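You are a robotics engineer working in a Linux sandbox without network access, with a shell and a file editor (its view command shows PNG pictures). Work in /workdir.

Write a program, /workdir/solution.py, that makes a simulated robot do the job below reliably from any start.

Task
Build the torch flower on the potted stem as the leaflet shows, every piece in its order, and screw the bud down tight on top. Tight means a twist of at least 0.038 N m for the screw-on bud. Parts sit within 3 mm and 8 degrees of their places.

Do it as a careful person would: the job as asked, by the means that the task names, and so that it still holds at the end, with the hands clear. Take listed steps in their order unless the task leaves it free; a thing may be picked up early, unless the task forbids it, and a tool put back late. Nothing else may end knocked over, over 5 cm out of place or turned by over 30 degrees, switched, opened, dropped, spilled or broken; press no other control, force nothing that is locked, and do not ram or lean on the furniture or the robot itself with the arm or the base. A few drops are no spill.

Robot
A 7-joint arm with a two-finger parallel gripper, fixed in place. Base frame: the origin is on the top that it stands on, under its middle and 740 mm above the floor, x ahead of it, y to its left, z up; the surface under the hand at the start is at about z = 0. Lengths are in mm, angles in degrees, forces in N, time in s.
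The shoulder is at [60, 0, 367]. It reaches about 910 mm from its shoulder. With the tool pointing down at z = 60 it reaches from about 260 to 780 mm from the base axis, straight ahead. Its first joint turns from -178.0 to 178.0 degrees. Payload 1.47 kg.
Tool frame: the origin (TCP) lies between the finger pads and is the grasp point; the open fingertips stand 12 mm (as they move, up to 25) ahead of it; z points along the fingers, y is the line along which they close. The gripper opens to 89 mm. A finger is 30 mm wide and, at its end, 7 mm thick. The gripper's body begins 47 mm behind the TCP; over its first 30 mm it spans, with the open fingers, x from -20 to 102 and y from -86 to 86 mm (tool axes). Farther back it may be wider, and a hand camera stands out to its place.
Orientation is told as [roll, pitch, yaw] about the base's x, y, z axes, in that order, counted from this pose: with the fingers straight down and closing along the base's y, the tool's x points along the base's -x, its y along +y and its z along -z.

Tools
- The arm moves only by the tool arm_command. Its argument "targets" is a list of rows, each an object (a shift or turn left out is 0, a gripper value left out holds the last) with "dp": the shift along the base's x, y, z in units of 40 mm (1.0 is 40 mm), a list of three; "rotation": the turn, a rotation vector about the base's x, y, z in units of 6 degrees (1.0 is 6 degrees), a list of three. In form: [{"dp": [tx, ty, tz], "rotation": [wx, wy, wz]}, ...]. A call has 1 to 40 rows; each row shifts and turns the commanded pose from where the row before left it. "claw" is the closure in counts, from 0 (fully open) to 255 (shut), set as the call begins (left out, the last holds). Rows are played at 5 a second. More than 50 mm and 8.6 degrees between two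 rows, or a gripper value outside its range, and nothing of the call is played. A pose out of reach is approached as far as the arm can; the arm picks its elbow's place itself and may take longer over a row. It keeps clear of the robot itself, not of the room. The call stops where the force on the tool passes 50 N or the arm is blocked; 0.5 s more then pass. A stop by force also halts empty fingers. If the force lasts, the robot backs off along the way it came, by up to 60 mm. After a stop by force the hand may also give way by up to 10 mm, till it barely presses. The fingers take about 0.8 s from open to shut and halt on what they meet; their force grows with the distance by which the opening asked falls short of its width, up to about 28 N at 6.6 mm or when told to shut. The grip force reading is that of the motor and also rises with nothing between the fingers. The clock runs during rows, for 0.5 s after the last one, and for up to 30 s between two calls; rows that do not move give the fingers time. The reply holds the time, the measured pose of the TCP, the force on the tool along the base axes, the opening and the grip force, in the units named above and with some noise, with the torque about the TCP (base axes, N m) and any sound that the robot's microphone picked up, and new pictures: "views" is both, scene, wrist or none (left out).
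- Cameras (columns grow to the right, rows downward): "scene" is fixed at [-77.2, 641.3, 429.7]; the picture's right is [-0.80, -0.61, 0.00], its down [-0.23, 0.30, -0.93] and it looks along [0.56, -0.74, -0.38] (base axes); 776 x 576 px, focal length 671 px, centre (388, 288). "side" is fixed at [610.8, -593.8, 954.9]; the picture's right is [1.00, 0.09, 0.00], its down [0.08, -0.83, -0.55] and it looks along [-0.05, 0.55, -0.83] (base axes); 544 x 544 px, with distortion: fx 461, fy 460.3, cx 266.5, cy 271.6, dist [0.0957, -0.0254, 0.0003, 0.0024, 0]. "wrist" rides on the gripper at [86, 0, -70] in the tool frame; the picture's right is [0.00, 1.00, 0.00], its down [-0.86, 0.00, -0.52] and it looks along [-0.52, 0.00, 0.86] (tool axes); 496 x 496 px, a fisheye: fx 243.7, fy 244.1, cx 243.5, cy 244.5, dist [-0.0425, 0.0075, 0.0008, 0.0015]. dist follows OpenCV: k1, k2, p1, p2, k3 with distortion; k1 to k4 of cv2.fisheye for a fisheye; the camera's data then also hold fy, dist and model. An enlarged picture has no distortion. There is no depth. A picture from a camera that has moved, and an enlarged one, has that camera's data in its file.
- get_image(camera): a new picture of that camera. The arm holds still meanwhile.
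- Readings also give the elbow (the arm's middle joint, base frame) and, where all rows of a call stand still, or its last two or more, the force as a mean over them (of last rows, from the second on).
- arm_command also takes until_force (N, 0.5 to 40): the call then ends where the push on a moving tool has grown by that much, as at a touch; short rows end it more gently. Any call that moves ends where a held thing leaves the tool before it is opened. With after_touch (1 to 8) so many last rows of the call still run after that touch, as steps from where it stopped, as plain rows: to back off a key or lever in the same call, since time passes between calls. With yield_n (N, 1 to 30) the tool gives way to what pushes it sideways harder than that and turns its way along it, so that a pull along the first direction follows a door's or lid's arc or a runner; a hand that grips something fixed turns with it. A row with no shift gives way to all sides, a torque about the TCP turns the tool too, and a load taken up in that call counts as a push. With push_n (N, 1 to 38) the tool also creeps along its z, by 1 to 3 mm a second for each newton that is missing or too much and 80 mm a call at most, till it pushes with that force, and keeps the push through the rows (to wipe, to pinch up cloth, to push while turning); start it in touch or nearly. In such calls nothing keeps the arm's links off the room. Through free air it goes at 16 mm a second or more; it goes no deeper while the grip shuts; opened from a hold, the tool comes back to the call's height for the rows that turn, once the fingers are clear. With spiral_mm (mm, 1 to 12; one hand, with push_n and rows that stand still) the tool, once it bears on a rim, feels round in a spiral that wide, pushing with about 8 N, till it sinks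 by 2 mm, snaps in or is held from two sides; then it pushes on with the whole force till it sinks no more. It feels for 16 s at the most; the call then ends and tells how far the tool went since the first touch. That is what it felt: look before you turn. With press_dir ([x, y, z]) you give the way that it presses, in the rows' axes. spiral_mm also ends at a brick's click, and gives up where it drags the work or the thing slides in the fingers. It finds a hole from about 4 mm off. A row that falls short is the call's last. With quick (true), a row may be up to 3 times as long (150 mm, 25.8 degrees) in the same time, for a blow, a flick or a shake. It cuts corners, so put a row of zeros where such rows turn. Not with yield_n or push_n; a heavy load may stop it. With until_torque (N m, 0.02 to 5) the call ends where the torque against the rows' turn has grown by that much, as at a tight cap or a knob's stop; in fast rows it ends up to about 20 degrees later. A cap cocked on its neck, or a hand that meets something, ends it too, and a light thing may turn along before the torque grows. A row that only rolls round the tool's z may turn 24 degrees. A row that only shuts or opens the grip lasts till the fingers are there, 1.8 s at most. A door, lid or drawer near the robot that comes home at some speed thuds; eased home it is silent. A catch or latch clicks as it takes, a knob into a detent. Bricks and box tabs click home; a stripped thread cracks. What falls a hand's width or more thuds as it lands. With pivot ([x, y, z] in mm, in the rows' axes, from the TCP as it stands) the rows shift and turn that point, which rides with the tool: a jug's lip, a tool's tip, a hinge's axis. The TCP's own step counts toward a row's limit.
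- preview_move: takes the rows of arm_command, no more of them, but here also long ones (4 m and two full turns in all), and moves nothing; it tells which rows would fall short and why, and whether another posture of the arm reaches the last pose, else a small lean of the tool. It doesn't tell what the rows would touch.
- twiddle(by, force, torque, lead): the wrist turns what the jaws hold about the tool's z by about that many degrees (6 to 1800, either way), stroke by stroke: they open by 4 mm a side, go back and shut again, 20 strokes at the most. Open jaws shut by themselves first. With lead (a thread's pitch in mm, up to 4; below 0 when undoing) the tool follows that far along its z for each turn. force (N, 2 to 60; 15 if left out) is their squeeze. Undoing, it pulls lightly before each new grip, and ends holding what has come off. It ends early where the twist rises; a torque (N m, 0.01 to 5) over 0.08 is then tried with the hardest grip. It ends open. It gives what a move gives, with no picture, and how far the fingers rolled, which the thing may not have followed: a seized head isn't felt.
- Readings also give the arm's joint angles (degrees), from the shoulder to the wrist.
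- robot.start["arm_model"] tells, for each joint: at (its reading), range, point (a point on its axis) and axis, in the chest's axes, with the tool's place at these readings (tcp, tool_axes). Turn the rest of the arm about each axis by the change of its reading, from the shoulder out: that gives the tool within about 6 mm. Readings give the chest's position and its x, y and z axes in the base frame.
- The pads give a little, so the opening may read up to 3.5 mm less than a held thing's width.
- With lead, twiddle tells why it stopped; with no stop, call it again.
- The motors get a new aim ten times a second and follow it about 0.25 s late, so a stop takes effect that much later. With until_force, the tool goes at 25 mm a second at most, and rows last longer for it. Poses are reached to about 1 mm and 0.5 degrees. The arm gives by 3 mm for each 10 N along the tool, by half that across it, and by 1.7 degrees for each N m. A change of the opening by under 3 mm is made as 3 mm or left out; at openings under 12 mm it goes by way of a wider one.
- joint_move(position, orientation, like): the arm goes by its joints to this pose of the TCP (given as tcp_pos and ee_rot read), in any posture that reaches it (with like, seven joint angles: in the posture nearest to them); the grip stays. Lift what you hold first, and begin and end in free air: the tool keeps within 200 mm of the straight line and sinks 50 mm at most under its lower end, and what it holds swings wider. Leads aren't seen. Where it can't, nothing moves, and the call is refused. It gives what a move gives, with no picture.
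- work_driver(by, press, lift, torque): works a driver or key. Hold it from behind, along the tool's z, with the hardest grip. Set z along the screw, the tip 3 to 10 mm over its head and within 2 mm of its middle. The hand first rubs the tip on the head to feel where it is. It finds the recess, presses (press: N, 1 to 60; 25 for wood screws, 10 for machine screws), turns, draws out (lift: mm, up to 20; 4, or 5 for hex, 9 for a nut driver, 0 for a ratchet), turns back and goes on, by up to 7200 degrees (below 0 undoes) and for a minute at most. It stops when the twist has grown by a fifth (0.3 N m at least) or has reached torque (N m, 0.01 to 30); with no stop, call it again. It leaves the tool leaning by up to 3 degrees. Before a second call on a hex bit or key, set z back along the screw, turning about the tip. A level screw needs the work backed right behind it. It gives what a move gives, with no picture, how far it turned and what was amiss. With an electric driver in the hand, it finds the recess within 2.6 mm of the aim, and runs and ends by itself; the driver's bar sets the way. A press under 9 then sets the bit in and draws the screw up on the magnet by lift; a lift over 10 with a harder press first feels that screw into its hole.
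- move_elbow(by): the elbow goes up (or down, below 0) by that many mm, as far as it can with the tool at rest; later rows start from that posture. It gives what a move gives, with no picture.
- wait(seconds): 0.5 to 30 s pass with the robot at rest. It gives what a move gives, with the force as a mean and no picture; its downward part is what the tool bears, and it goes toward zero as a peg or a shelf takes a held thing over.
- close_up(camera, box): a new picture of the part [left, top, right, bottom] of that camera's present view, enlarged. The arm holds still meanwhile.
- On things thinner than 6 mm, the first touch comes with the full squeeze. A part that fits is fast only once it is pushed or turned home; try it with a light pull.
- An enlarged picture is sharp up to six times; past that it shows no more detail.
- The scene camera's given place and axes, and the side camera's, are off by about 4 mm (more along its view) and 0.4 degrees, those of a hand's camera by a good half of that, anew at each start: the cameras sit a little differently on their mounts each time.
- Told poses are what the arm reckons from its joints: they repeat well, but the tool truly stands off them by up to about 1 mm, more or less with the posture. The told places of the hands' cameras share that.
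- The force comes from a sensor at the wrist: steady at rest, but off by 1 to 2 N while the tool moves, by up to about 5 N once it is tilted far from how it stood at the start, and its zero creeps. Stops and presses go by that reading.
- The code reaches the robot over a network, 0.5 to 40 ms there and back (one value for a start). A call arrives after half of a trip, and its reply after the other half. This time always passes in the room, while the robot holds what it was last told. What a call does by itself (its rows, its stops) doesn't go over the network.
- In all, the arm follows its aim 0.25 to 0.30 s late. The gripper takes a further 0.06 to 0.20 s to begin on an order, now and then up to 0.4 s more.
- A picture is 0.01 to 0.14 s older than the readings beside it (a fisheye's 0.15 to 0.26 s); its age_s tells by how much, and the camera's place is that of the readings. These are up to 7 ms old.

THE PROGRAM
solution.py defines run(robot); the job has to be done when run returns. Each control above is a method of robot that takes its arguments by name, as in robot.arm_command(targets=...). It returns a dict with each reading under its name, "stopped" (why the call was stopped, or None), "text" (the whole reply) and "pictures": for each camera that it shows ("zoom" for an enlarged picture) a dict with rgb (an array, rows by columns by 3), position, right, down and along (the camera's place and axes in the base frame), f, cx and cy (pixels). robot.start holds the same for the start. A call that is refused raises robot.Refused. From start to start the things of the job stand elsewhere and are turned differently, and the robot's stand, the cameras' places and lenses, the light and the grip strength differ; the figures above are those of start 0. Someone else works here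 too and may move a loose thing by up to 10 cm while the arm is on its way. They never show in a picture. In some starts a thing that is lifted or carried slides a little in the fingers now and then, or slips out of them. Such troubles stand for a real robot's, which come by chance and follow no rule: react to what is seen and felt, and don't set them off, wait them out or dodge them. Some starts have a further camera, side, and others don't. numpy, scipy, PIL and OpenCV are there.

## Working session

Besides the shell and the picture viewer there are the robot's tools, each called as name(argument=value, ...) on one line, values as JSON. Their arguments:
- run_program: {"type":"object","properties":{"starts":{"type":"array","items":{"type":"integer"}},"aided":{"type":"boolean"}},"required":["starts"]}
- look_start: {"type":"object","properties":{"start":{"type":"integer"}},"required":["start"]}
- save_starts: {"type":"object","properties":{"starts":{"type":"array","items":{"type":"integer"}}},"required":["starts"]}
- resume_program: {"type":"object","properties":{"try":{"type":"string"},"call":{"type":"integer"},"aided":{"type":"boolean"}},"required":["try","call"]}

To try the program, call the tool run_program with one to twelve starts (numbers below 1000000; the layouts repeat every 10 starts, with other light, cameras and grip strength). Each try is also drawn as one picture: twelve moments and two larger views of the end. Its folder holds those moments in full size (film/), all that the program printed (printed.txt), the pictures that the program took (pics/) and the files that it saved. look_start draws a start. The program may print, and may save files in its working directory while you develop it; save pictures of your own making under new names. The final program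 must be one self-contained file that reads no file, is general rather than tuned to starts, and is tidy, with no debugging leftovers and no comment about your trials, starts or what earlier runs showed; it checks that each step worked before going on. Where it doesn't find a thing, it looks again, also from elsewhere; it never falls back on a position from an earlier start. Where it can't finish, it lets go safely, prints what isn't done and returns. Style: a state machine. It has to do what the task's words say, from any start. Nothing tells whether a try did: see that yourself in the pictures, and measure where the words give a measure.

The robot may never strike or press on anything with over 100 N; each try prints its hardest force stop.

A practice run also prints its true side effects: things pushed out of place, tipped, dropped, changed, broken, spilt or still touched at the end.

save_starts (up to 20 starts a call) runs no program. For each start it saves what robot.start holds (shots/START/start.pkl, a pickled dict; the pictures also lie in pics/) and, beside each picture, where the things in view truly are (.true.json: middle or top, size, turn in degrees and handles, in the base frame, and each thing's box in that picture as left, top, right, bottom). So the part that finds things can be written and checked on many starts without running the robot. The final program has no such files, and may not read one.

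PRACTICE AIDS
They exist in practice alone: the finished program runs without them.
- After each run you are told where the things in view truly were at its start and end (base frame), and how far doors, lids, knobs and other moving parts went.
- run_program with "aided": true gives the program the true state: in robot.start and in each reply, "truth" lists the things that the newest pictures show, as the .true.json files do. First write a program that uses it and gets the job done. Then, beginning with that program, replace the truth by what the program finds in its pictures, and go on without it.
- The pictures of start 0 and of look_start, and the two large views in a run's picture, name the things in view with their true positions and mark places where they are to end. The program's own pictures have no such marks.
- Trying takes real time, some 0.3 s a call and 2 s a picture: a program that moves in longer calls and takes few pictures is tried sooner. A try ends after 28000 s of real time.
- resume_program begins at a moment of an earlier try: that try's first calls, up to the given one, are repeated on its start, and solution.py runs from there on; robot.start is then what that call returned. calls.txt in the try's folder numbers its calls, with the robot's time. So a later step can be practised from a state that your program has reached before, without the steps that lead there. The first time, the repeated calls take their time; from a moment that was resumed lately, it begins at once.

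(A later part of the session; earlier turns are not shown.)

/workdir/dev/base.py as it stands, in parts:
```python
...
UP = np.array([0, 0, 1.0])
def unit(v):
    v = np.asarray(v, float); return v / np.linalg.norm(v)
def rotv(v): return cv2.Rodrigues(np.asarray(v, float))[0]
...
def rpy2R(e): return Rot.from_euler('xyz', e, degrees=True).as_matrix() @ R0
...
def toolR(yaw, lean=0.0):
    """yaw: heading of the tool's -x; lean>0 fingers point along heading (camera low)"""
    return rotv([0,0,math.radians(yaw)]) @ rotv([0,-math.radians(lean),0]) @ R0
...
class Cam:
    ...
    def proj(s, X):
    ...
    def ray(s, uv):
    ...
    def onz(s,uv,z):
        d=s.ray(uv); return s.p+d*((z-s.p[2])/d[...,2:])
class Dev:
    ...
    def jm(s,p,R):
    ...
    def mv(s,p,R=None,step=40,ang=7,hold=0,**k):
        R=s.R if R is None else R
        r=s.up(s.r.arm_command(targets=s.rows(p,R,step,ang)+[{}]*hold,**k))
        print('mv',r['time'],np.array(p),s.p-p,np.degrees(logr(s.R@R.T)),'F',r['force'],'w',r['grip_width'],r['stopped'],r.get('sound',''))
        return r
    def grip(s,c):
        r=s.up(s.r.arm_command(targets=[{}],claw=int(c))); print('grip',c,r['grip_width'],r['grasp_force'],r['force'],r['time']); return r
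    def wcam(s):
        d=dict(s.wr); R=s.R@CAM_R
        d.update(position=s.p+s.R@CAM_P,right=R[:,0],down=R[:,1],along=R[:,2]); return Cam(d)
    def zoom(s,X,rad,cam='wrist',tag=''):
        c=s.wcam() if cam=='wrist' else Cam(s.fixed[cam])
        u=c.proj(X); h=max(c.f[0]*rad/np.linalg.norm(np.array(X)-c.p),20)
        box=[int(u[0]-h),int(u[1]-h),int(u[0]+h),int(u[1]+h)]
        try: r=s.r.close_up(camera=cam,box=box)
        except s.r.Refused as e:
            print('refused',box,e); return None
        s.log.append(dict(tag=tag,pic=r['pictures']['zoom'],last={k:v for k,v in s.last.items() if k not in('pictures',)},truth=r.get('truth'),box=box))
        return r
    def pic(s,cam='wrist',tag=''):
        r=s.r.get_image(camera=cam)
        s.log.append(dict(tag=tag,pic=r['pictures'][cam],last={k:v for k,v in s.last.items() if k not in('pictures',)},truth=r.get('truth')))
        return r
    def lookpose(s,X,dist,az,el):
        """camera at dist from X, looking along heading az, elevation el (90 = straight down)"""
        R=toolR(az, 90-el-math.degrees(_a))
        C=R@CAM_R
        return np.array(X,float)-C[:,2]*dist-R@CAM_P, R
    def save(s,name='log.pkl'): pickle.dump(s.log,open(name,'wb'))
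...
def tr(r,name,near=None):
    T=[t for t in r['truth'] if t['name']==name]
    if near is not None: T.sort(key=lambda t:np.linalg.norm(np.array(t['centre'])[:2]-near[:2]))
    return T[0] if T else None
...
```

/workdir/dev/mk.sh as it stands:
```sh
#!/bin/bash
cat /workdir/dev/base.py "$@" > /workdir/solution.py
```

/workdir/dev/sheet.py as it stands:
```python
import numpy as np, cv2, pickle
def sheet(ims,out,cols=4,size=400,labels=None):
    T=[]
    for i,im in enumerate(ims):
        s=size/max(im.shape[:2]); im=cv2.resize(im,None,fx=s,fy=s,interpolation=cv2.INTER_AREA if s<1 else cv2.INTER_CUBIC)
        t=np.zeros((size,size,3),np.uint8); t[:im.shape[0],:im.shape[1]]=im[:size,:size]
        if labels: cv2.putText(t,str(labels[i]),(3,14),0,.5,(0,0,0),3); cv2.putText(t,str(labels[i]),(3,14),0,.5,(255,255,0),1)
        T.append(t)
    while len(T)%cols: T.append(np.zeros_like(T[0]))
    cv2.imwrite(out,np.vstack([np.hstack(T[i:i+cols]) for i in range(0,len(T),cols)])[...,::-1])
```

View /workdir/v/a.png

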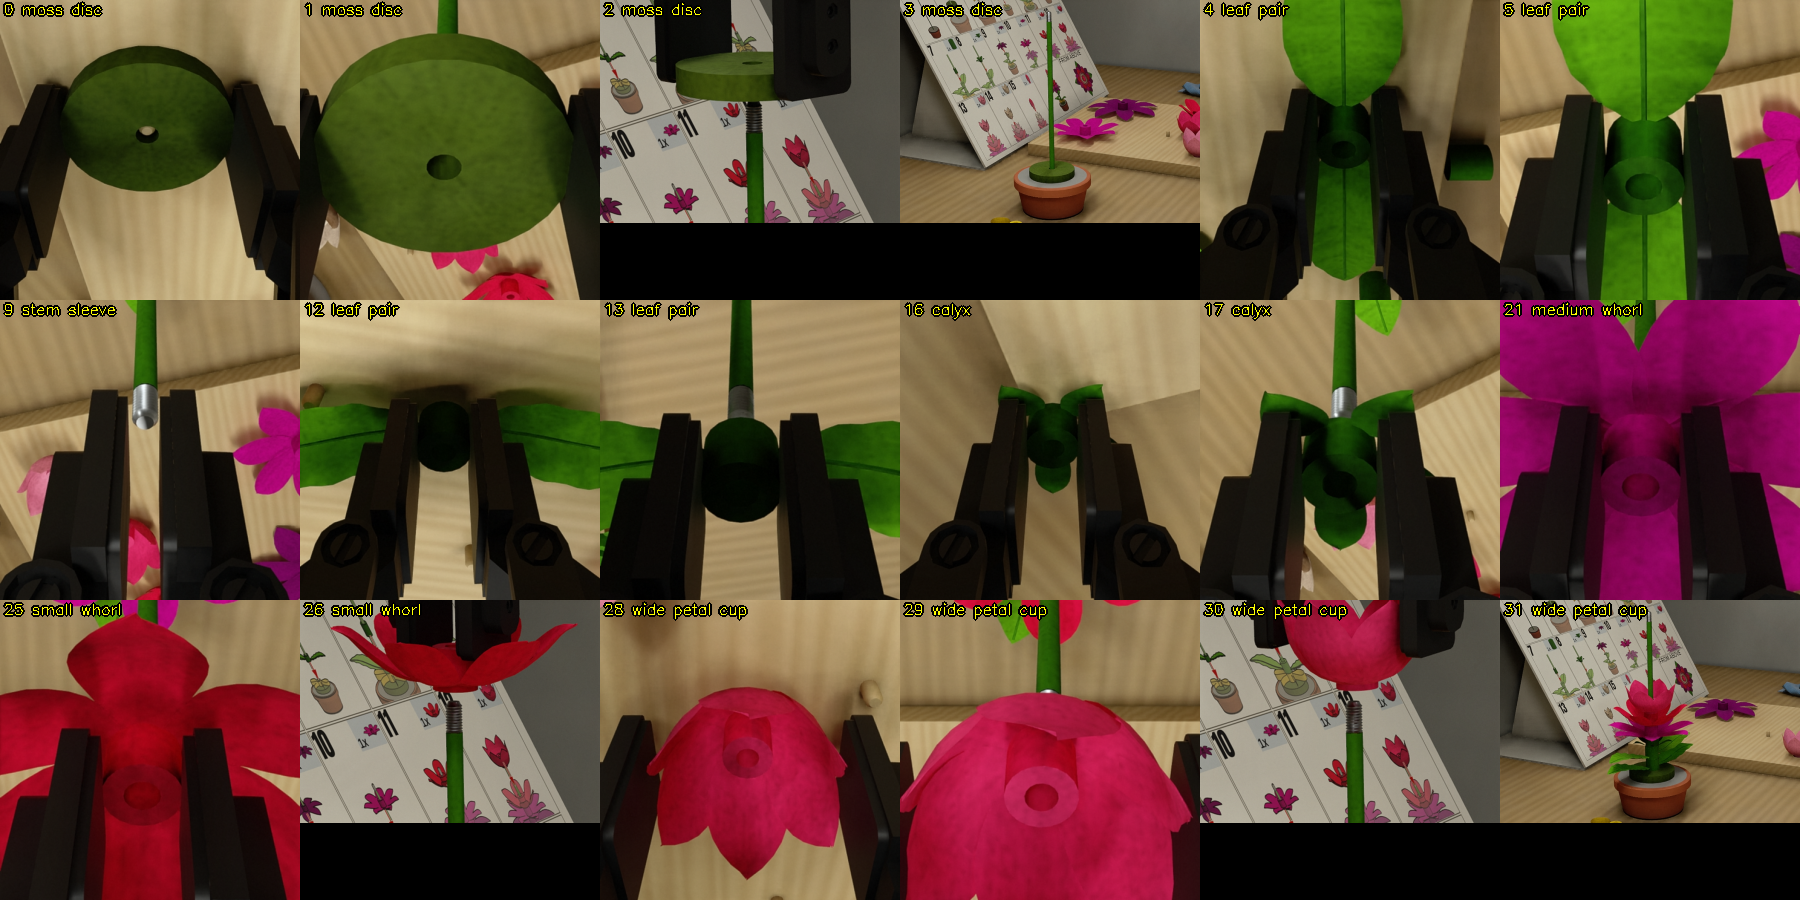

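View /workdir/v/b.png

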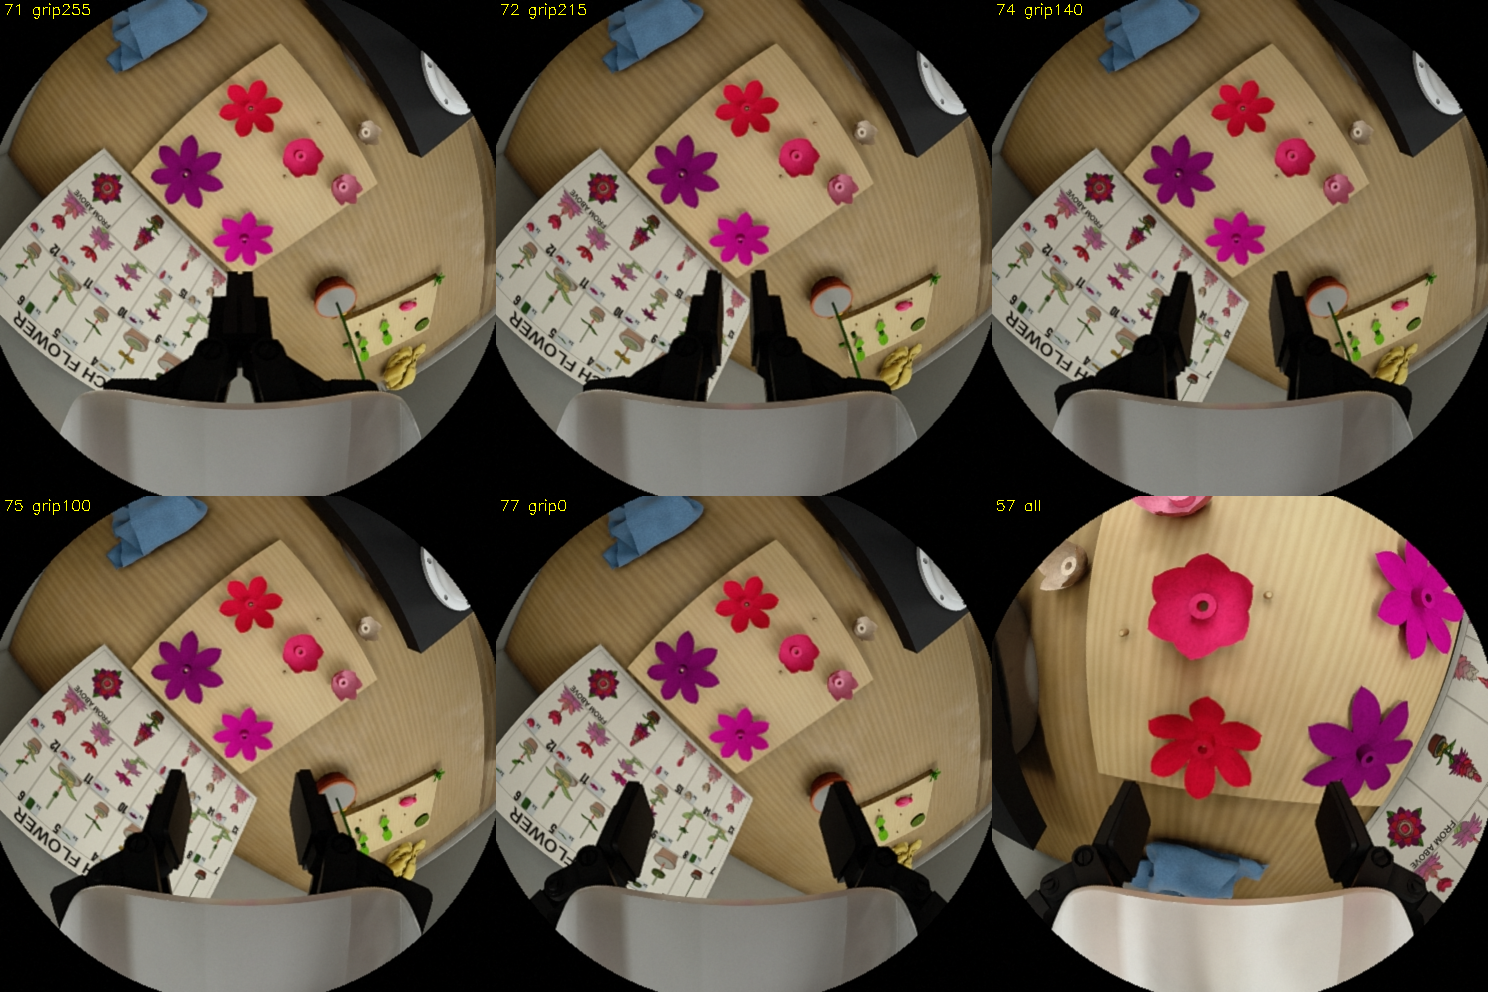

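```bash
cd /workdir; python3 - <<'E'
s=open('dev/base.py').read()
s=s.replace("        box=[int(u[0]-h),int(u[1]-h),int(u[0]+h),int(u[1]+h)]\n","        H,W=c.rgb.shape[:2]; h=min(h,H/2-1); u=np.clip(u,h,[W-h,H-h])\n        box=[int(u[0]-h),int(u[1]-h),int(u[0]+h),int(u[1]+h)]\n")
open('dev/base.py','w').write(s)
E
cat > dev/e5.py <<'E'
RAD={'moss disc':34,'ribbon bow':38,'leaf pair':78,'stem sleeve':16,'calyx':30,'large whorl':68,'medium whorl':60,'small whorl':52,'wide petal cup':38,'medium petal cup':34,'narrow petal cup':30,'screw-on bud':35}
def run(robot):
    d=Dev(robot); d.fixed=robot.start['pictures']; S=robot.start
    T=[t for t in robot.start['truth'] if t['name'] in RAD]
    pot=np.array(tr(S,'weighted stem pot')['centre'])
    for t in T: d.zoom(t['centre'],RAD[t['name']],'scene','S '+t['name']); d.zoom(t['centre'],RAD[t['name']],'side','D '+t['name'])
    sc=Cam(d.fixed['scene']); P=np.array([400,200,190.]); v=P-sc.p; h=math.degrees(math.atan2(v[1],v[0]))
    for R in (toolR(h+180,-20), toolR(h+90)):
        if abs(R[2,2])>.99: R=rotv(np.cross(unit([v[0],v[1],0]),UP)*math.radians(-20))@R
        d.mv([d.p[0],d.p[1],330]); d.jm(P+[0,0,100],R); d.mv(P,R)
        for c in (0,210):
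            d.grip(c); d.zoom(P-R[:,2]*80,140,'scene','hand')
    d.grip(0)
    wall=unit([1,1,0])
    def orbit(name,near,azs,els=(33,60),dist=200):
        t=tr(S,name,np.array(near)); X=np.array(t['centre'])
        for az,el in [(a,e) for a in azs for e in els]+[(azs[0]+20,88)]:
            p,R=d.lookpose(X,dist if el<50 else dist*.9,az,el)
            pts=np.array([p+R@np.array(o) for o in ([0,0,15],[0,60,0],[0,-60,0],[100,0,-70],[0,0,-100],[0,0,-200],[0,0,-260])])
            if (np.linalg.norm(pts[:,:2]-pot[:2],axis=1)<85)[pts[:,2]<290].any() or (pts@wall-pts[:,2]*.5>400).any() or (np.linalg.norm(pts[:,:2],axis=1)<230).any(): print('skip',name,az,el); continue
            d.mv([d.p[0],d.p[1],340])
            if d.jm([p[0],p[1],340],R) is None: continue
            d.mv(p,R,hold=1,until_force=None) if False else d.mv(p,R,hold=1)
            d.pic(tag='all')
            c=d.wcam()
            for u in T:
                v=np.array(u['centre'])-c.p; n=np.linalg.norm(v)
                if u is t or (n<300 and v@c.R[:,2]/n>.85 and (d.R.T@v)[0]/n>-.68): d.zoom(u['centre'],RAD[u['name']],tag=u['name'])
    orbit('ribbon bow',[0,0],[-20,70,160,-110])
    orbit('leaf pair',[277,218],[-45,135,-135])
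    orbit('screw-on bud',[0,0],[20,-60],els=(33,))
    orbit('narrow petal cup',[0,0],[-10,-70,60])
    orbit('medium petal cup',[0,0],[10,60])
    orbit('small whorl',[0,0],[-10,30])
    orbit('medium whorl',[0,0],[20,55])
    orbit('large whorl',[0,0],[0,30],dist=240)
    d.mv([d.p[0],d.p[1],340])
    for az in (60,-50):
        p=np.array([60+300*math.cos(math.radians(az)),300*math.sin(math.radians(az)),380]); d.jm(p,toolR(az+180)); d.pic(tag='stand')
    d.save()
E
dev/mk.sh dev/e5.py
```

```text
(no output)
```

run_program(starts=[1], aided=true)

```text
start 1: the program ran to its end; ended at 233 s after 224 calls; force stops 0; side effects: none; picture: runs/007_start1/film.png
truly, at the start (base frame, mm): weighted stem pot middle [445.0, -64.0, 118.0], turned -27.0 degrees; moss disc middle [165.0, 133.0, 23.0], turned -45.0 degrees; ribbon bow middle [304.0, 283.0, 24.0], turned -95.0 degrees; leaf pair middle [245.0, -24.0, 11.0], turned -36.0 degrees; stem sleeve middle [382.0, 78.0, 6.0], turned -135.0 degrees; leaf pair middle [277.0, 218.0, 26.0], turned -45.0 degrees; stem sleeve middle [439.0, 195.0, 26.0], turned -95.0 degrees; calyx middle [272.0, 124.0, 24.0], turned -45.0 degrees; large whorl middle [809.0, -218.0, 26.0], turned -45.0 degrees; medium whorl middle [713.0, -115.0, 26.0], turned -45.0 degrees; small whorl middle [721.0, -318.0, 29.0], turned -45.0 degrees; wide petal cup middle [645.0, -262.0, 35.0], turned -154.0 degrees; medium petal cup middle [569.0, -223.0, 35.0], turned -45.0 degrees; narrow petal cup middle [593.0, -372.0, 17.0], turned -119.0 degrees; screw-on bud middle [467.0, 142.0, 14.0], turned -22.0 degrees; greenery board middle [278.0, 161.0, 13.0], turned -45.0 degrees
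truly, at the end (base frame, mm): weighted stem pot middle [445.0, -64.0, 118.0], turned -27.0 degrees; moss disc middle [165.0, 133.0, 23.0], turned -45.0 degrees; ribbon bow middle [304.0, 283.0, 24.0], turned -95.0 degrees; leaf pair middle [245.0, -24.0, 11.0], turned -36.0 degrees; stem sleeve middle [382.0, 78.0, 6.0], turned -135.0 degrees; leaf pair middle [277.0, 218.0, 26.0], turned -45.0 degrees; stem sleeve middle [439.0, 195.0, 26.0], turned -95.0 degrees; calyx middle [272.0, 124.0, 24.0], turned -45.0 degrees; large whorl middle [809.0, -218.0, 26.0], turned -45.0 degrees; medium whorl middle [713.0, -115.0, 26.0], turned -45.0 degrees; small whorl middle [721.0, -318.0, 29.0], turned -45.0 degrees; wide petal cup middle [645.0, -262.0, 35.0], turned -154.0 degrees; medium petal cup middle [569.0, -223.0, 35.0], turned -45.0 degrees; narrow petal cup middle [593.0, -372.0, 17.0], turned -119.0 degrees; screw-on bud middle [467.0, 142.0, 14.0], turned -22.0 degrees
 53.1, 1.1, 85.0, 149.4] [-10.  43.  -0.  53.  -1.  85. 150.] None
mv 197.9 [ 707.87 -116.87  110.13] [-0.17  0.57 -1.33] [ 0.05  0.15 -0.  ] F [-0.7, 0.3, 0.2] w 88.4 None 
mv 200.5 [ 707.7 -116.3  340. ] [ 0.6  0.1 -0.2] [0. 0. 0.] F [-0.6, 0.4, 0.1] w 88.4 None 
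jm 203.3 [ 678.68 -164.01  340.  ] [ 0.42 -0.29  0.2 ] [-0.18  0.13  0.1 ] [-24.2, 29.0, 1.5, 79.8, 26.3, 67.9, 92.7] [-24.  29.   1.  80.  27.  68.  92.] None
mv 205.3 [ 678.68 -164.01  109.38] [-0.58  0.21 -0.78] [ 0.23 -0.16 -0.3 ] F [0.1, 0.5, 0.3] w 88.4 None 
mv 207.2 [ 678.1 -163.8  340. ] [0.1 0.  1.4] [-0.13 -0.02 -0.04] F [0.0, 0.7, 0.6] w 88.4 None 
jm 208.8 [ 709.87 -119.47  340.  ] [ 0.03  0.47 -0.4 ] [ 0.12  0.04 -0.1 ] [-9.9, 43.1, -0.2, 52.7, -0.8, 84.7, 115.1] [-10.  43.  -0.  53.  -1.  85. 115.] None
mv 210.8 [ 709.87 -119.47  110.13] [-0.17 -0.63 -0.03] [-0.24  0.05  0.  ] F [-0.4, 0.1, 0.1] w 88.4 None 
skip medium whorl 40 88
mv 213.4 [ 709.7 -120.1  340. ] [-0.3  0.1  0.2] [0. 0. 0.] F [-0.3, 0.3, -0.1] w 88.4 None 
jm 215.9 [ 715.62 -218.    340.  ] [ 0.68  0.5  -0.1 ] [0.09 0.02 0.04] [-19.2, 26.6, -1.4, 88.1, 14.2, 41.9, 150.9] [-21.  26.   1.  88.  13.  42. 152.] None
mv 217.8 [ 715.62 -218.    131.16] [-1.22 -0.3  -0.56] [0.18 0.02 0.09] F [-0.1, 0.7, 0.2] w 88.4 None 
mv 219.8 [ 714.4 -218.3  340. ] [ 0.6 -0.2  0.2] [-0.09 -0.   -0.04] F [0.0, 0.6, 0.2] w 88.4 None 
no ik [np.float64(785.5426040109421), np.float64(-218.0), 340] [0.   1.18 0.  ]
mv 220.7 [ 715.  -218.5  340. ] [ 0.1  0.  -0.1] [0. 0. 0.] F [0.0, 0.5, 0.1] w 88.4 None 
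jm 222.4 [ 728.13 -264.69  340.  ] [ 0.07  0.79 -1.  ] [-0.06  0.11 -0.  ] [-28.6, 41.2, 1.5, 62.4, 23.0, 63.9, 114.5] [-29.  41.   2.  62.  23.  64. 114.] None
mv 224.4 [ 728.13 -264.69  131.16] [ 0.37 -0.31  0.64] [-0.01  0.02 -0.1 ] F [0.1, 0.6, 0.3] w 88.4 None 
mv 227.0 [ 728.5 -265.   340. ] [ 0.4 -0.5  1.1] [0. 0. 0.] F [0.3, 0.5, 0.4] w 88.4 None 
no ik [np.float64(788.6852991668446), np.float64(-229.72869799452897), 340] [ 0.    1.18 30.  ]
skip large whorl 20 88
mv 227.9 [ 728.9 -265.5  340. ] [-0.2  0.  -0.4] [0. 0. 0.] F [0.4, 0.9, 0.7] w 88.4 None 
jm 230.5 [210.   259.81 380.  ] [150.7   11.99  32.4 ] [  5.48   3.34 -49.83] [37.0, -17.2, 1.9, 121.4, 6.0, 72.6, 27.1] [ 60. -35.  -0. 140.  -0.  76.  -0.] the arm was blocked; the commanded pose is now the measured one
jm 233.2 [ 252.84 -229.81  380.  ] [-0.54 -0.09  0.4 ] [-0.06  0.08 -0.1 ] [-49.4, -35.5, -0.5, 139.7, -0.4, 75.8, 0.4] [-50. -35.  -0. 140.   0.  76.  -0.] None
```

```bash
cd /workdir; cat > /tmp/h.py <<'E'
exec(open('/workdir/dev/base.py').read()); exec(open('/workdir/dev/sheet.py').read())
L=pickle.load(open('runs/007_start1/log.pkl','rb'))
import collections
D=collections.defaultdict(list)
for i,l in enumerate(L): D[l['tag']].append(i)
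print({k:v for k,v in D.items() if k[1]!=' '})
ims=[]
for i in D['hand']:
    l=L[i]; c=Cam(l['pic']); R=rpy2R(l['last']['ee_rot']); p=np.array(l['last']['tcp_pos'])
    print(R.T@unit(c.p-p))
    A,Z=np.meshgrid(np.arange(-115,125,.5),np.arange(-200,40,.5))
    v=R.T@unit(c.p-p); ax=0 if abs(v[1])>abs(v[0]) else 1
    X=np.zeros(A.shape+(3,)); X[...,ax]=A; X[...,2]=Z
    uv=c.proj(p+X@R.T).astype(np.float32); im=cv2.remap(c.rgb,uv[...,0],uv[...,1],1)
    im=np.clip((im/255.)**.6*255,0,255).astype(np.uint8)
    for a in range(-100,121,20): cv2.line(im,((a+115)*2,0),((a+115)*2,480),(0,200,255) if a else (255,0,0),1); cv2.putText(im,str(a),((a+115)*2-10,475),0,.35,(255,255,0))
    for z in range(-200,40,20): cv2.line(im,(0,(z+200)*2),(480,(z+200)*2),(0,200,255) if z else (255,0,0),1); cv2.putText(im,str(z),(0,(z+200)*2),0,.35,(255,255,0))
    ims.append(im)
ims+=[L[i]['pic']['rgb'] for i in D['stand']]
ims+=[cv2.imread('shots/19/pics/000_side.png')[...,::-1],cv2.imread('shots/15/pics/000_scene.png')[...,::-1]]
sheet(ims,'v/b.png',4,480)
E
python3 /tmp/h.py && echo ok
```

```text
{'hand': [28, 29, 30, 31], 'all': [32, 35, 38, 41, 45, 49, 53, 57, 60, 64, 67, 70, 72, 74, 76, 78, 80, 83, 85, 88, 91, 94, 98, 101, 104, 106, 108, 110, 112], 'ribbon bow': [33, 36, 39, 42, 46, 50, 54, 58, 61], 'leaf pair': [34, 37, 40, 43, 47, 51, 55, 59, 62], 'calyx': [44, 48, 52, 56, 63], 'stem sleeve': [65], 'screw-on bud': [66], 'wide petal cup': [68, 81, 86, 89, 92, 97, 100], 'narrow petal cup': [69, 71, 73, 75, 77, 79], 'medium petal cup': [82, 84, 87, 90, 93], 'large whorl': [95, 102, 111, 113], 'small whorl': [96, 99, 114], 'medium whorl': [103, 105, 107, 109], 'stand': [115, 116]}
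[-0.74 -0.   -0.67]
[-0.74 -0.   -0.67]
[-0.    1.   -0.03]
[-0.    1.   -0.03]
ok
```

View /workdir/v/b.png

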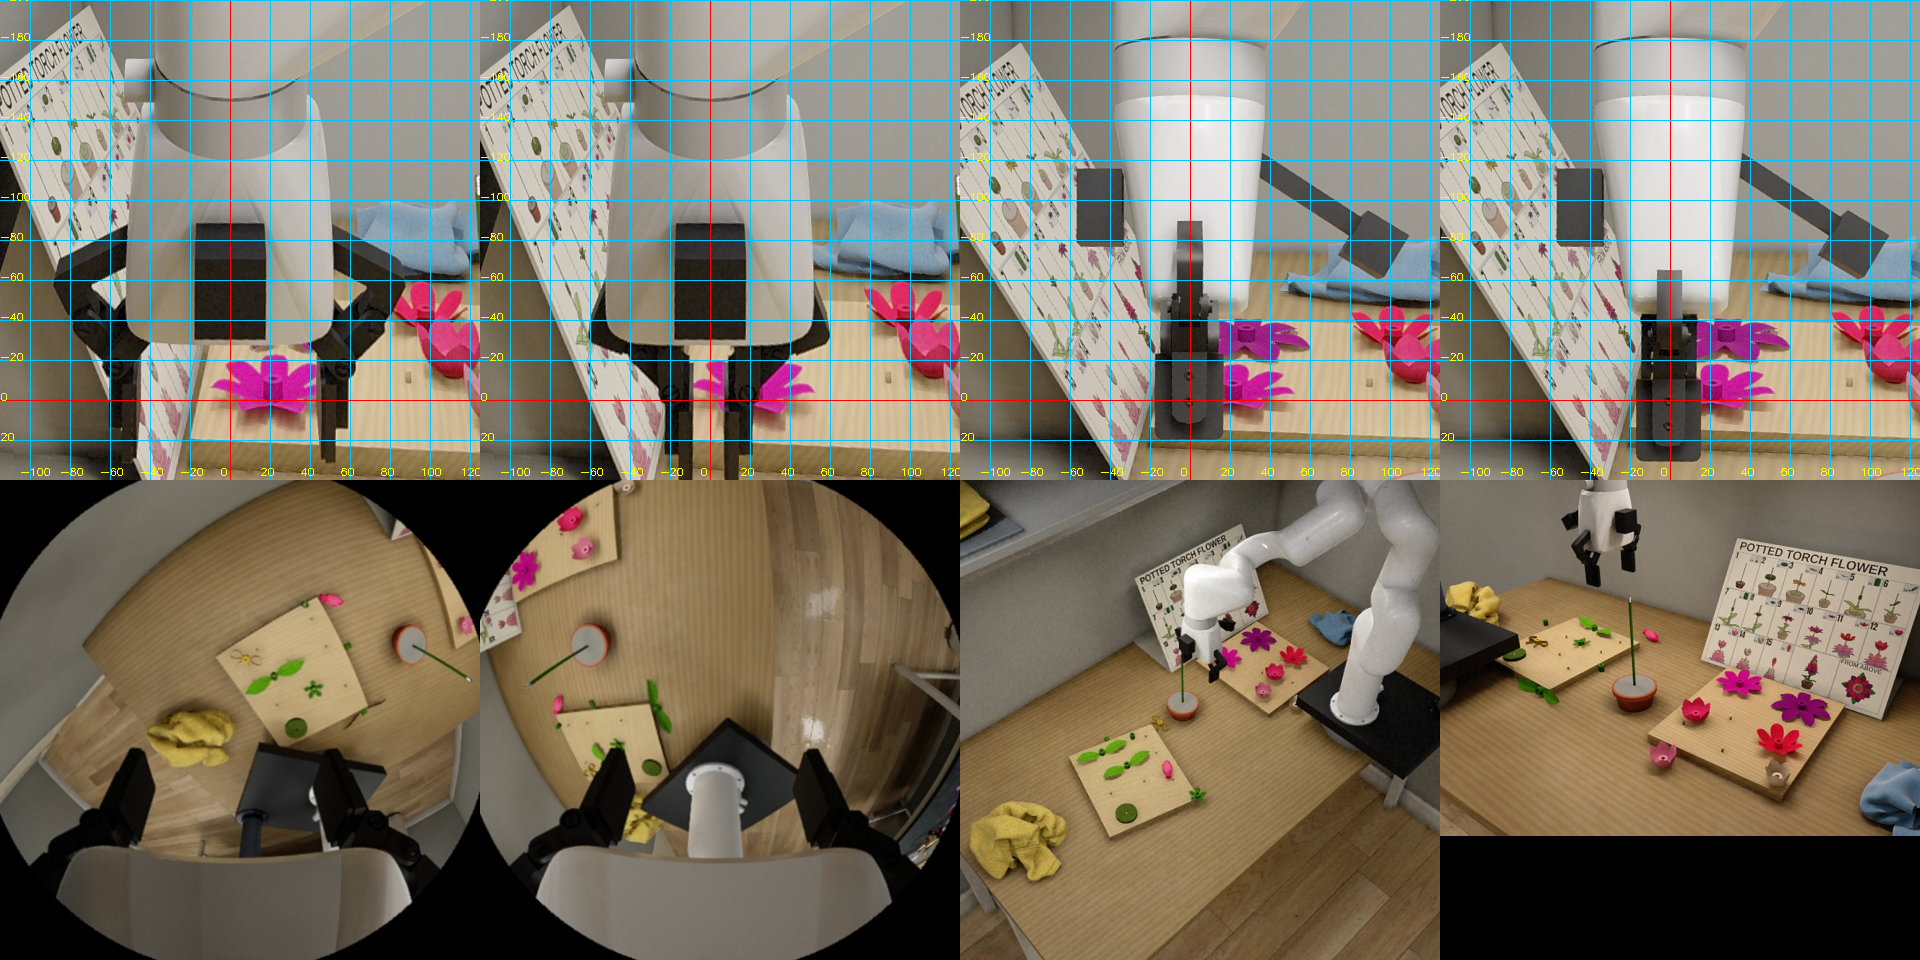

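```bash
cd /workdir; cat > /tmp/h.py <<'E'
exec(open('/workdir/dev/base.py').read()); exec(open('/workdir/dev/sheet.py').read())
import json
def room(i):
    for c in ('side','scene'):
        for t in json.load(open(f'shots/{i}/pics/000_{c}.true.json'))['things']:
            if t['name']=='large whorl':
                Q=rotv([0,0,-math.radians(t['yaw'])]); return Q, np.array([726,418,26])-Q@np.array(t['centre'])
def cam(i,c): return Cam(pickle.load(open(f'shots/{i}/start.pkl','rb'))['pictures'][c])
for i in range(10):
    Q,t=room(i); print(i,'base in room',t,'yaw',np.degrees(math.atan2(Q[1,0],Q[0,0])).round())
A=[];b=[]
for i,uvs in ((7,[(82,0),(60,540)]),(9,[(0,111),(136,4)]),(0,[(325,0),(544,135)]),(19,[(0,140),(250,0)])):
    Q,t=room(i); c=cam(i,'side'); p=Q@c.p+t
    for uv in uvs:
        d=Q@c.ray(np.array(uv,float)); n=unit([d[2],-d[1]]); A.append(n); b.append(n@p[1:]); print(i,p,d[1]/d[2])
x=np.linalg.lstsq(np.array(A),np.array(b),rcond=None)[0]; print('shelf edge',x,np.array(A)@x-b)
# wall foot
Q,t=room(2); c=cam(2,'scene'); print('wall',c.onz([0+20,460],0),c.onz([170,300],0), 'far',c.onz([520,205],0))
c=cam(3,'scene'); Q,t=room(3); print('front',Q@c.onz([600,300],0)+t,Q@c.onz([485,228],0)+t)
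L=pickle.load(open('runs/007_start1/log.pkl','rb'))
# stand: ortho at z=100
ims=[]
for c in (Cam(L[115]['pic']),Cam(L[116]['pic']),cam(7,'side'),cam(4,'side'),cam(2,'scene'),cam(19,'side')):
    X,Y=np.meshgrid(np.arange(-300,300,1.25),np.arange(300,-300,-1.25)); uv=c.proj(np.dstack([X,Y,X*0+100])).astype(np.float32)
    im=cv2.remap(c.rgb,uv[...,0],uv[...,1],1); im=np.clip((im/255.)**.6*255,0,255).astype(np.uint8)
    for a in range(-250,300,50):
        k=int((a+300)/1.25); cv2.line(im,(k,0),(k,480),(0,200,255) if a else (255,0,0)); cv2.line(im,(0,k),(480,k),(0,200,255) if a else (255,0,0))
    ims.append(im)
sheet(ims,'v/b.png',3,480)
E
python3 /tmp/h.py && echo ok
```

```text
0 base in room [-10.63  -3.63   0.  ] yaw 46.0
1 base in room [-0.2  0.1  0. ] yaw 45.0
2 base in room [0. 0. 0.] yaw 0.0
3 base in room [0. 0. 0.] yaw 90.0
4 base in room [0. 0. 0.] yaw 0.0
5 base in room [0. 0. 0.] yaw 0.0
6 base in room [0. 0. 0.] yaw 90.0
7 base in room [-7.26 19.91  0.  ] yaw 44.0
8 base in room [0. 0. 0.] yaw 0.0
9 base in room [700.   0.   0.] yaw -180.0
7 [-177.64  302.87  962.3 ] -0.2999297019818985
7 [-177.64  302.87  962.3 ] -0.33249158413042074
9 [-488.5  -52.8 1069.5] -1.1220486678998927
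9 [-488.5  -52.8 1069.5] -1.0859178224853874
0 [840.81  23.26 954.9 ] -1.4235492733418076
0 [840.81  23.26 954.9 ] -1.3977108413341324
19 [-458.5 -553.6 1368.9] -1.309493526260006
19 [-458.5 -553.6 1368.9] -1.381366257242651
shelf edge [390.58 677.49] [ -2.19   6.63  -2.35 -11.98  15.85  11.88 -23.54   6.4 ]
wall [ 43.34 684.25   0.  ] [477.64 706.45   0.  ] far [1154.53  176.43    0.  ]
front [ 542.63 -110.51    0.  ] [1104.52 -102.05    0.  ]
ok
```

View /workdir/v/b.png

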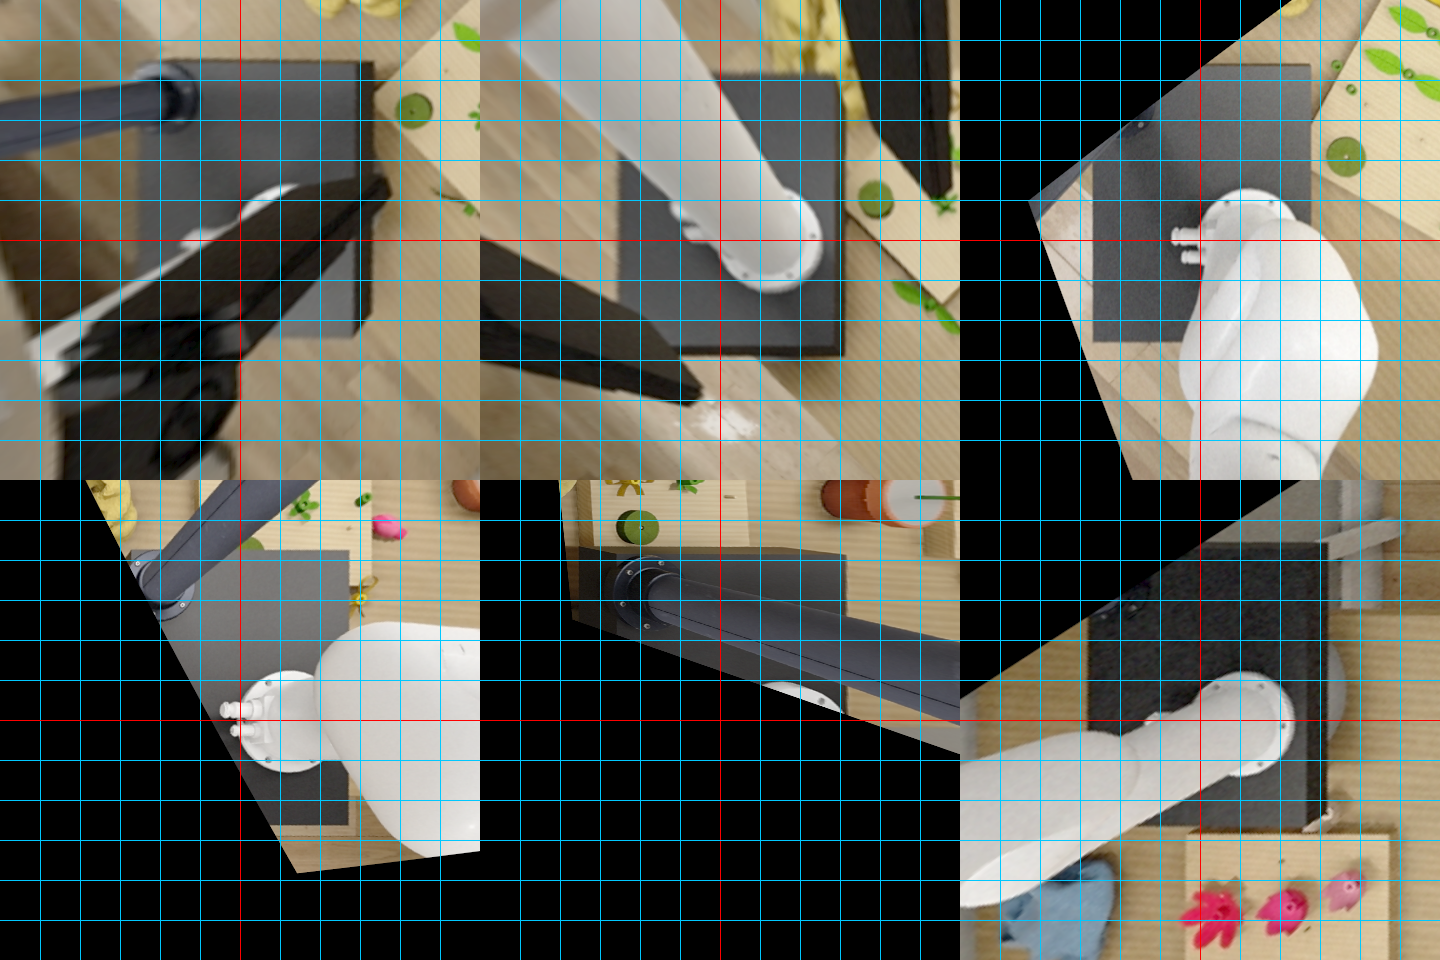

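```bash
cd /workdir; cat > /tmp/h.py <<'E'
exec(open('/workdir/dev/base.py').read()); exec(open('/workdir/dev/sheet.py').read())
L=pickle.load(open('runs/007_start1/log.pkl','rb'))
ids=[33,36,39,42,46,58,47,51,55,62,69,71,73,77,66]
sheet([L[i]['pic']['rgb'][::-1,::-1] for i in ids],'v/a.png',5,380,[f"{i} {L[i]['tag']}" for i in ids])
E
python3 /tmp/h.py && echo ok
```

```text
ok
```

View /workdir/v/a.png

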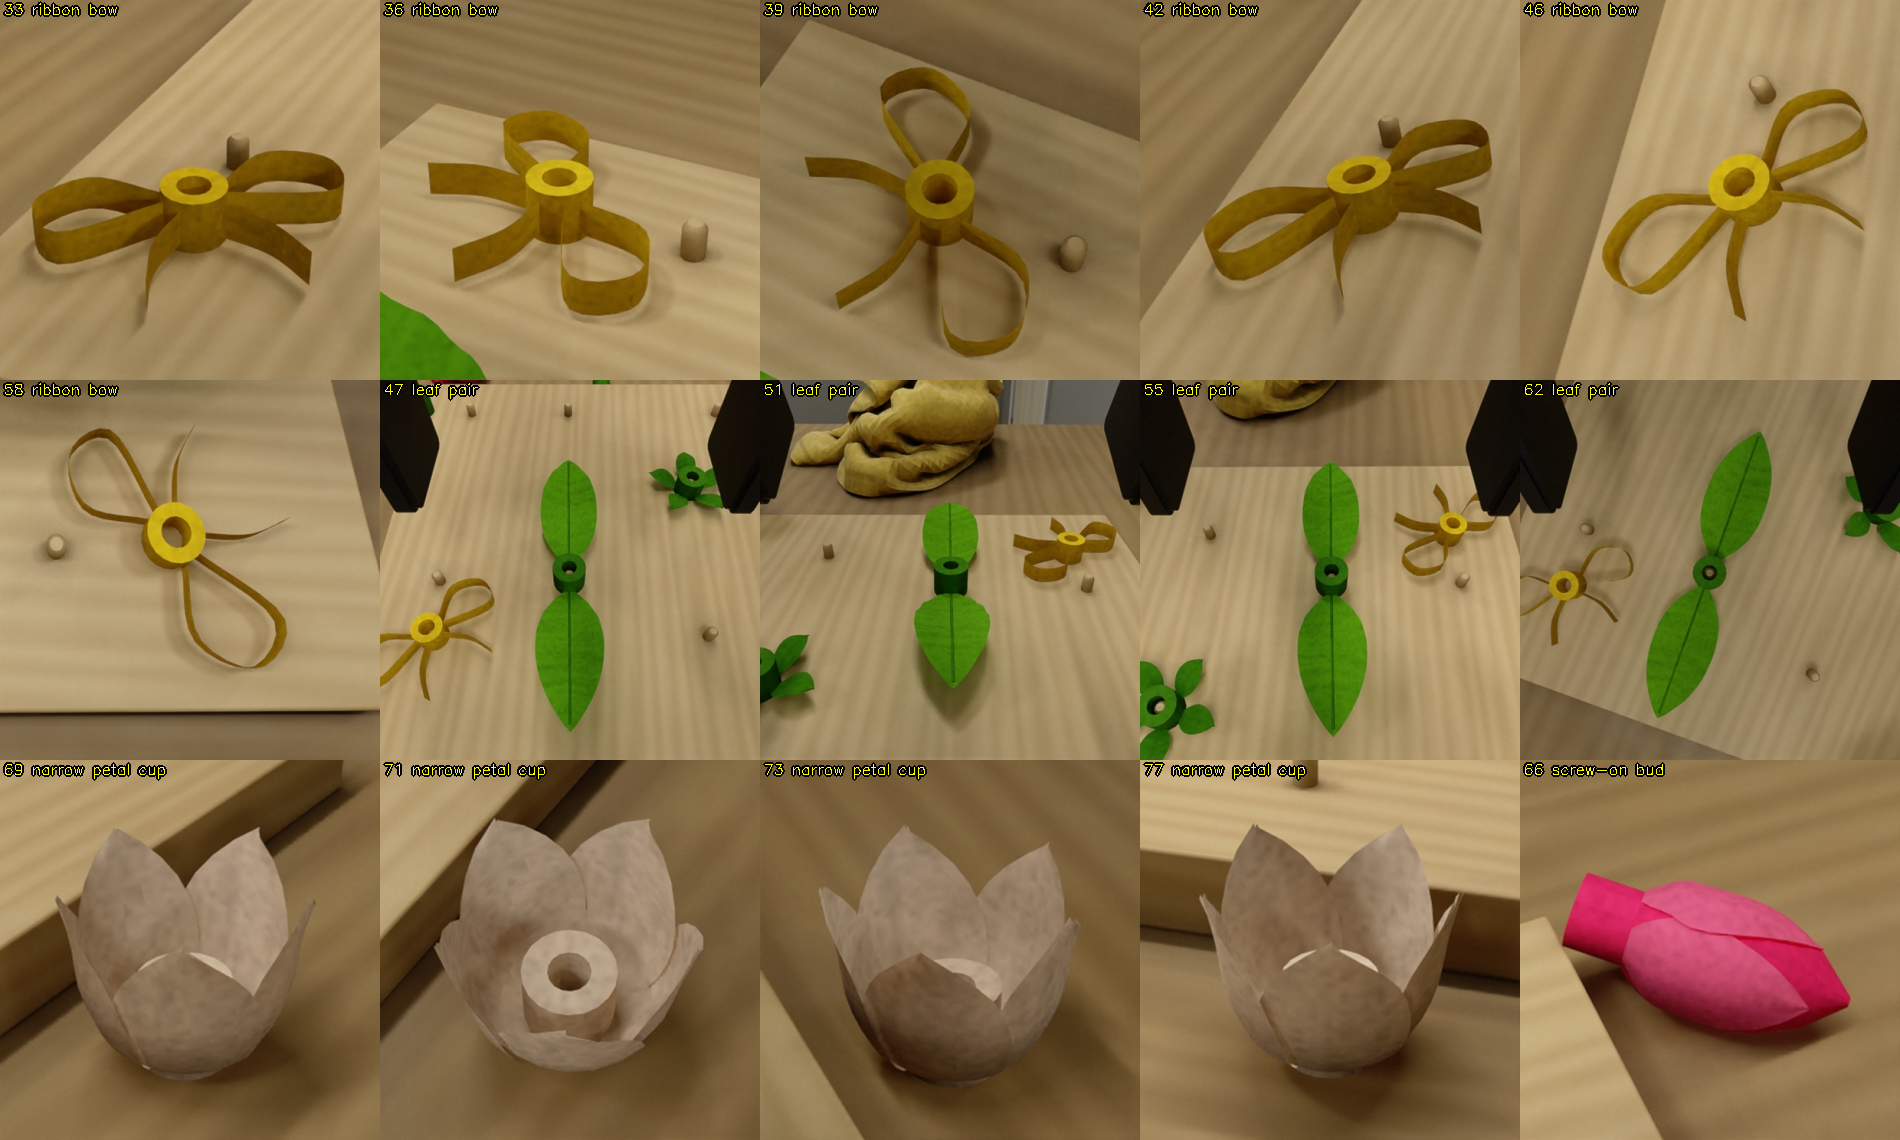

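```bash
cd /workdir; cat > /tmp/h.py <<'E'
exec(open('/workdir/dev/base.py').read()); exec(open('/workdir/dev/sheet.py').read())
import json
def feat(rgb):
    x=np.log(cv2.GaussianBlur(rgb.astype(np.float32),(0,0),.7)+6); return np.dstack([x[...,0]-x[...,1],x[...,2]-x[...,1],np.log(np.exp(x).mean(2))])
names=['moss disc','ribbon bow','leaf pair','stem sleeve','calyx','large whorl','medium whorl','small whorl','wide petal cup','medium petal cup','narrow petal cup','screw-on bud']
ims=[];lab=[]
for run in ('004_start9','007_start1','005_start9'):
    L=pickle.load(open(f'runs/{run}/log.pkl','rb'))
    H=np.zeros((480,480,3)); N=np.zeros((480,480))
    for l in L:
        if l['tag'] not in names or l['pic']['rgb'].shape[0]!=496: continue
        f=feat(l['pic']['rgb']).reshape(-1,3); c=l['pic']['rgb'].reshape(-1,3)
        i=np.clip(((f[:,0]+1.5)*100).astype(int),0,479); j=np.clip(((2.2-f[:,1])*100).astype(int),0,479)
        np.add.at(H,(j,i),c); np.add.at(N,(j,i),1)
    im=(H/np.maximum(N,1)[...,None]); w=np.clip(np.log10(N+1)/2.5,0,1)[...,None]; im=(im*w+255*(1-w)).astype(np.uint8)
    for k in np.arange(-3,4,.5):
        cv2.line(im,(int((k+1.5)*100),0),(int((k+1.5)*100),480),(200,200,200) if k else (0,0,0)); cv2.line(im,(0,int((2.2-k)*100)),(480,int((2.2-k)*100)),(200,200,200) if k else (0,0,0))
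    ims.append(im)
sheet(ims,'v/a.png',3,600)
for i in range(20):
    s=pickle.load(open(f'shots/{i}/start.pkl','rb')); o=[]
    for cn,p in s['pictures'].items():
        f=feat(p['rgb']).reshape(-1,3); m=(f[:,0]>0)&(f[:,0]<.55)&(f[:,1]<-.2)&(f[:,1]>-.9)&(f[:,2]>4)
        o.append(np.median(f[m],0))
    g=feat(s['pictures']['wrist']['rgb'])[430:480,200:290].reshape(-1,3).mean(0)
    print(i,*o,'body',g)
E
python3 /tmp/h.py && echo ok
```

```text
0 [ 0.22 -0.43  4.75] [ 0.19 -0.43  4.72] [ 0.19 -0.37  4.69] body [ 0.04 -0.09  4.96]
1 [ 0.2  -0.42  4.69] [ 0.19 -0.4   4.58] [ 0.22 -0.38  4.76] body [ 0.02 -0.06  4.86]
2 [ 0.19 -0.41  4.67] [ 0.17 -0.37  4.77] [ 0.14 -0.33  4.78] body [-0.   -0.03  5.29]
3 [ 0.15 -0.39  4.82] [ 0.2  -0.38  4.87] [ 0.19 -0.37  4.74] body [ 0.05 -0.09  4.87]
4 [ 0.26 -0.44  4.76] [ 0.21 -0.36  4.65] [ 0.2  -0.41  4.78] body [ 0.05 -0.04  4.97]
5 [ 0.2  -0.4   4.72] [ 0.17 -0.36  4.81] [ 0.2  -0.39  4.87] body [ 0.02 -0.05  5.16]
6 [ 0.17 -0.42  4.81] [ 0.17 -0.38  4.78] [ 0.19 -0.4   4.81] body [ 0.03 -0.07  4.83]
7 [ 0.19 -0.35  4.73] [ 0.22 -0.39  4.87] [ 0.18 -0.37  4.88] body [ 0.06 -0.04  5.11]
8 [ 0.2  -0.39  4.68] [ 0.18 -0.38  4.77] [ 0.16 -0.34  4.79] body [ 0.02 -0.07  5.07]
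9 [ 0.17 -0.38  4.82] [ 0.15 -0.33  4.91] [ 0.22 -0.4   4.83] body [ 0.02 -0.06  5.01]
10 [ 0.19 -0.42  4.7 ] [ 0.19 -0.39  4.73] [ 0.22 -0.41  4.71] body [ 0.04 -0.07  4.88]
11 [ 0.23 -0.43  4.82] [ 0.17 -0.38  4.7 ] [ 0.22 -0.4   4.7 ] body [ 0.02 -0.04  4.75]
12 [ 0.22 -0.44  4.58] [ 0.21 -0.4   4.8 ] [ 0.17 -0.36  4.71] body [ 0.04 -0.06  5.08]
13 [ 0.23 -0.43  4.84] [ 0.17 -0.39  4.82] [ 0.19 -0.37  4.73] body [ 0.01 -0.04  4.85]
14 [ 0.22 -0.46  4.68] [ 0.19 -0.4   4.7 ] [ 0.14 -0.33  4.7 ] body [ 0.02 -0.05  5.04]
15 [ 0.22 -0.39  4.82] [ 0.18 -0.4   4.7 ] [ 0.22 -0.41  4.78] body [ 0.02 -0.08  5.1 ]
16 [ 0.2  -0.42  4.78] [ 0.21 -0.38  4.81] [ 0.21 -0.36  4.71] body [ 0.08 -0.08  5.05]
17 [ 0.18 -0.42  4.75] [ 0.2  -0.38  4.81] [ 0.17 -0.37  4.8 ] body [ 0.04 -0.04  4.93]
18 [ 0.17 -0.38  4.98] [ 0.16 -0.32  5.23] [ 0.16 -0.36  5.07] body [ 0.   -0.    5.56]
19 [ 0.21 -0.42  4.89] [ 0.24 -0.4   4.76] [ 0.19 -0.4   4.74] body [ 0.11 -0.11  4.95]
ok
```

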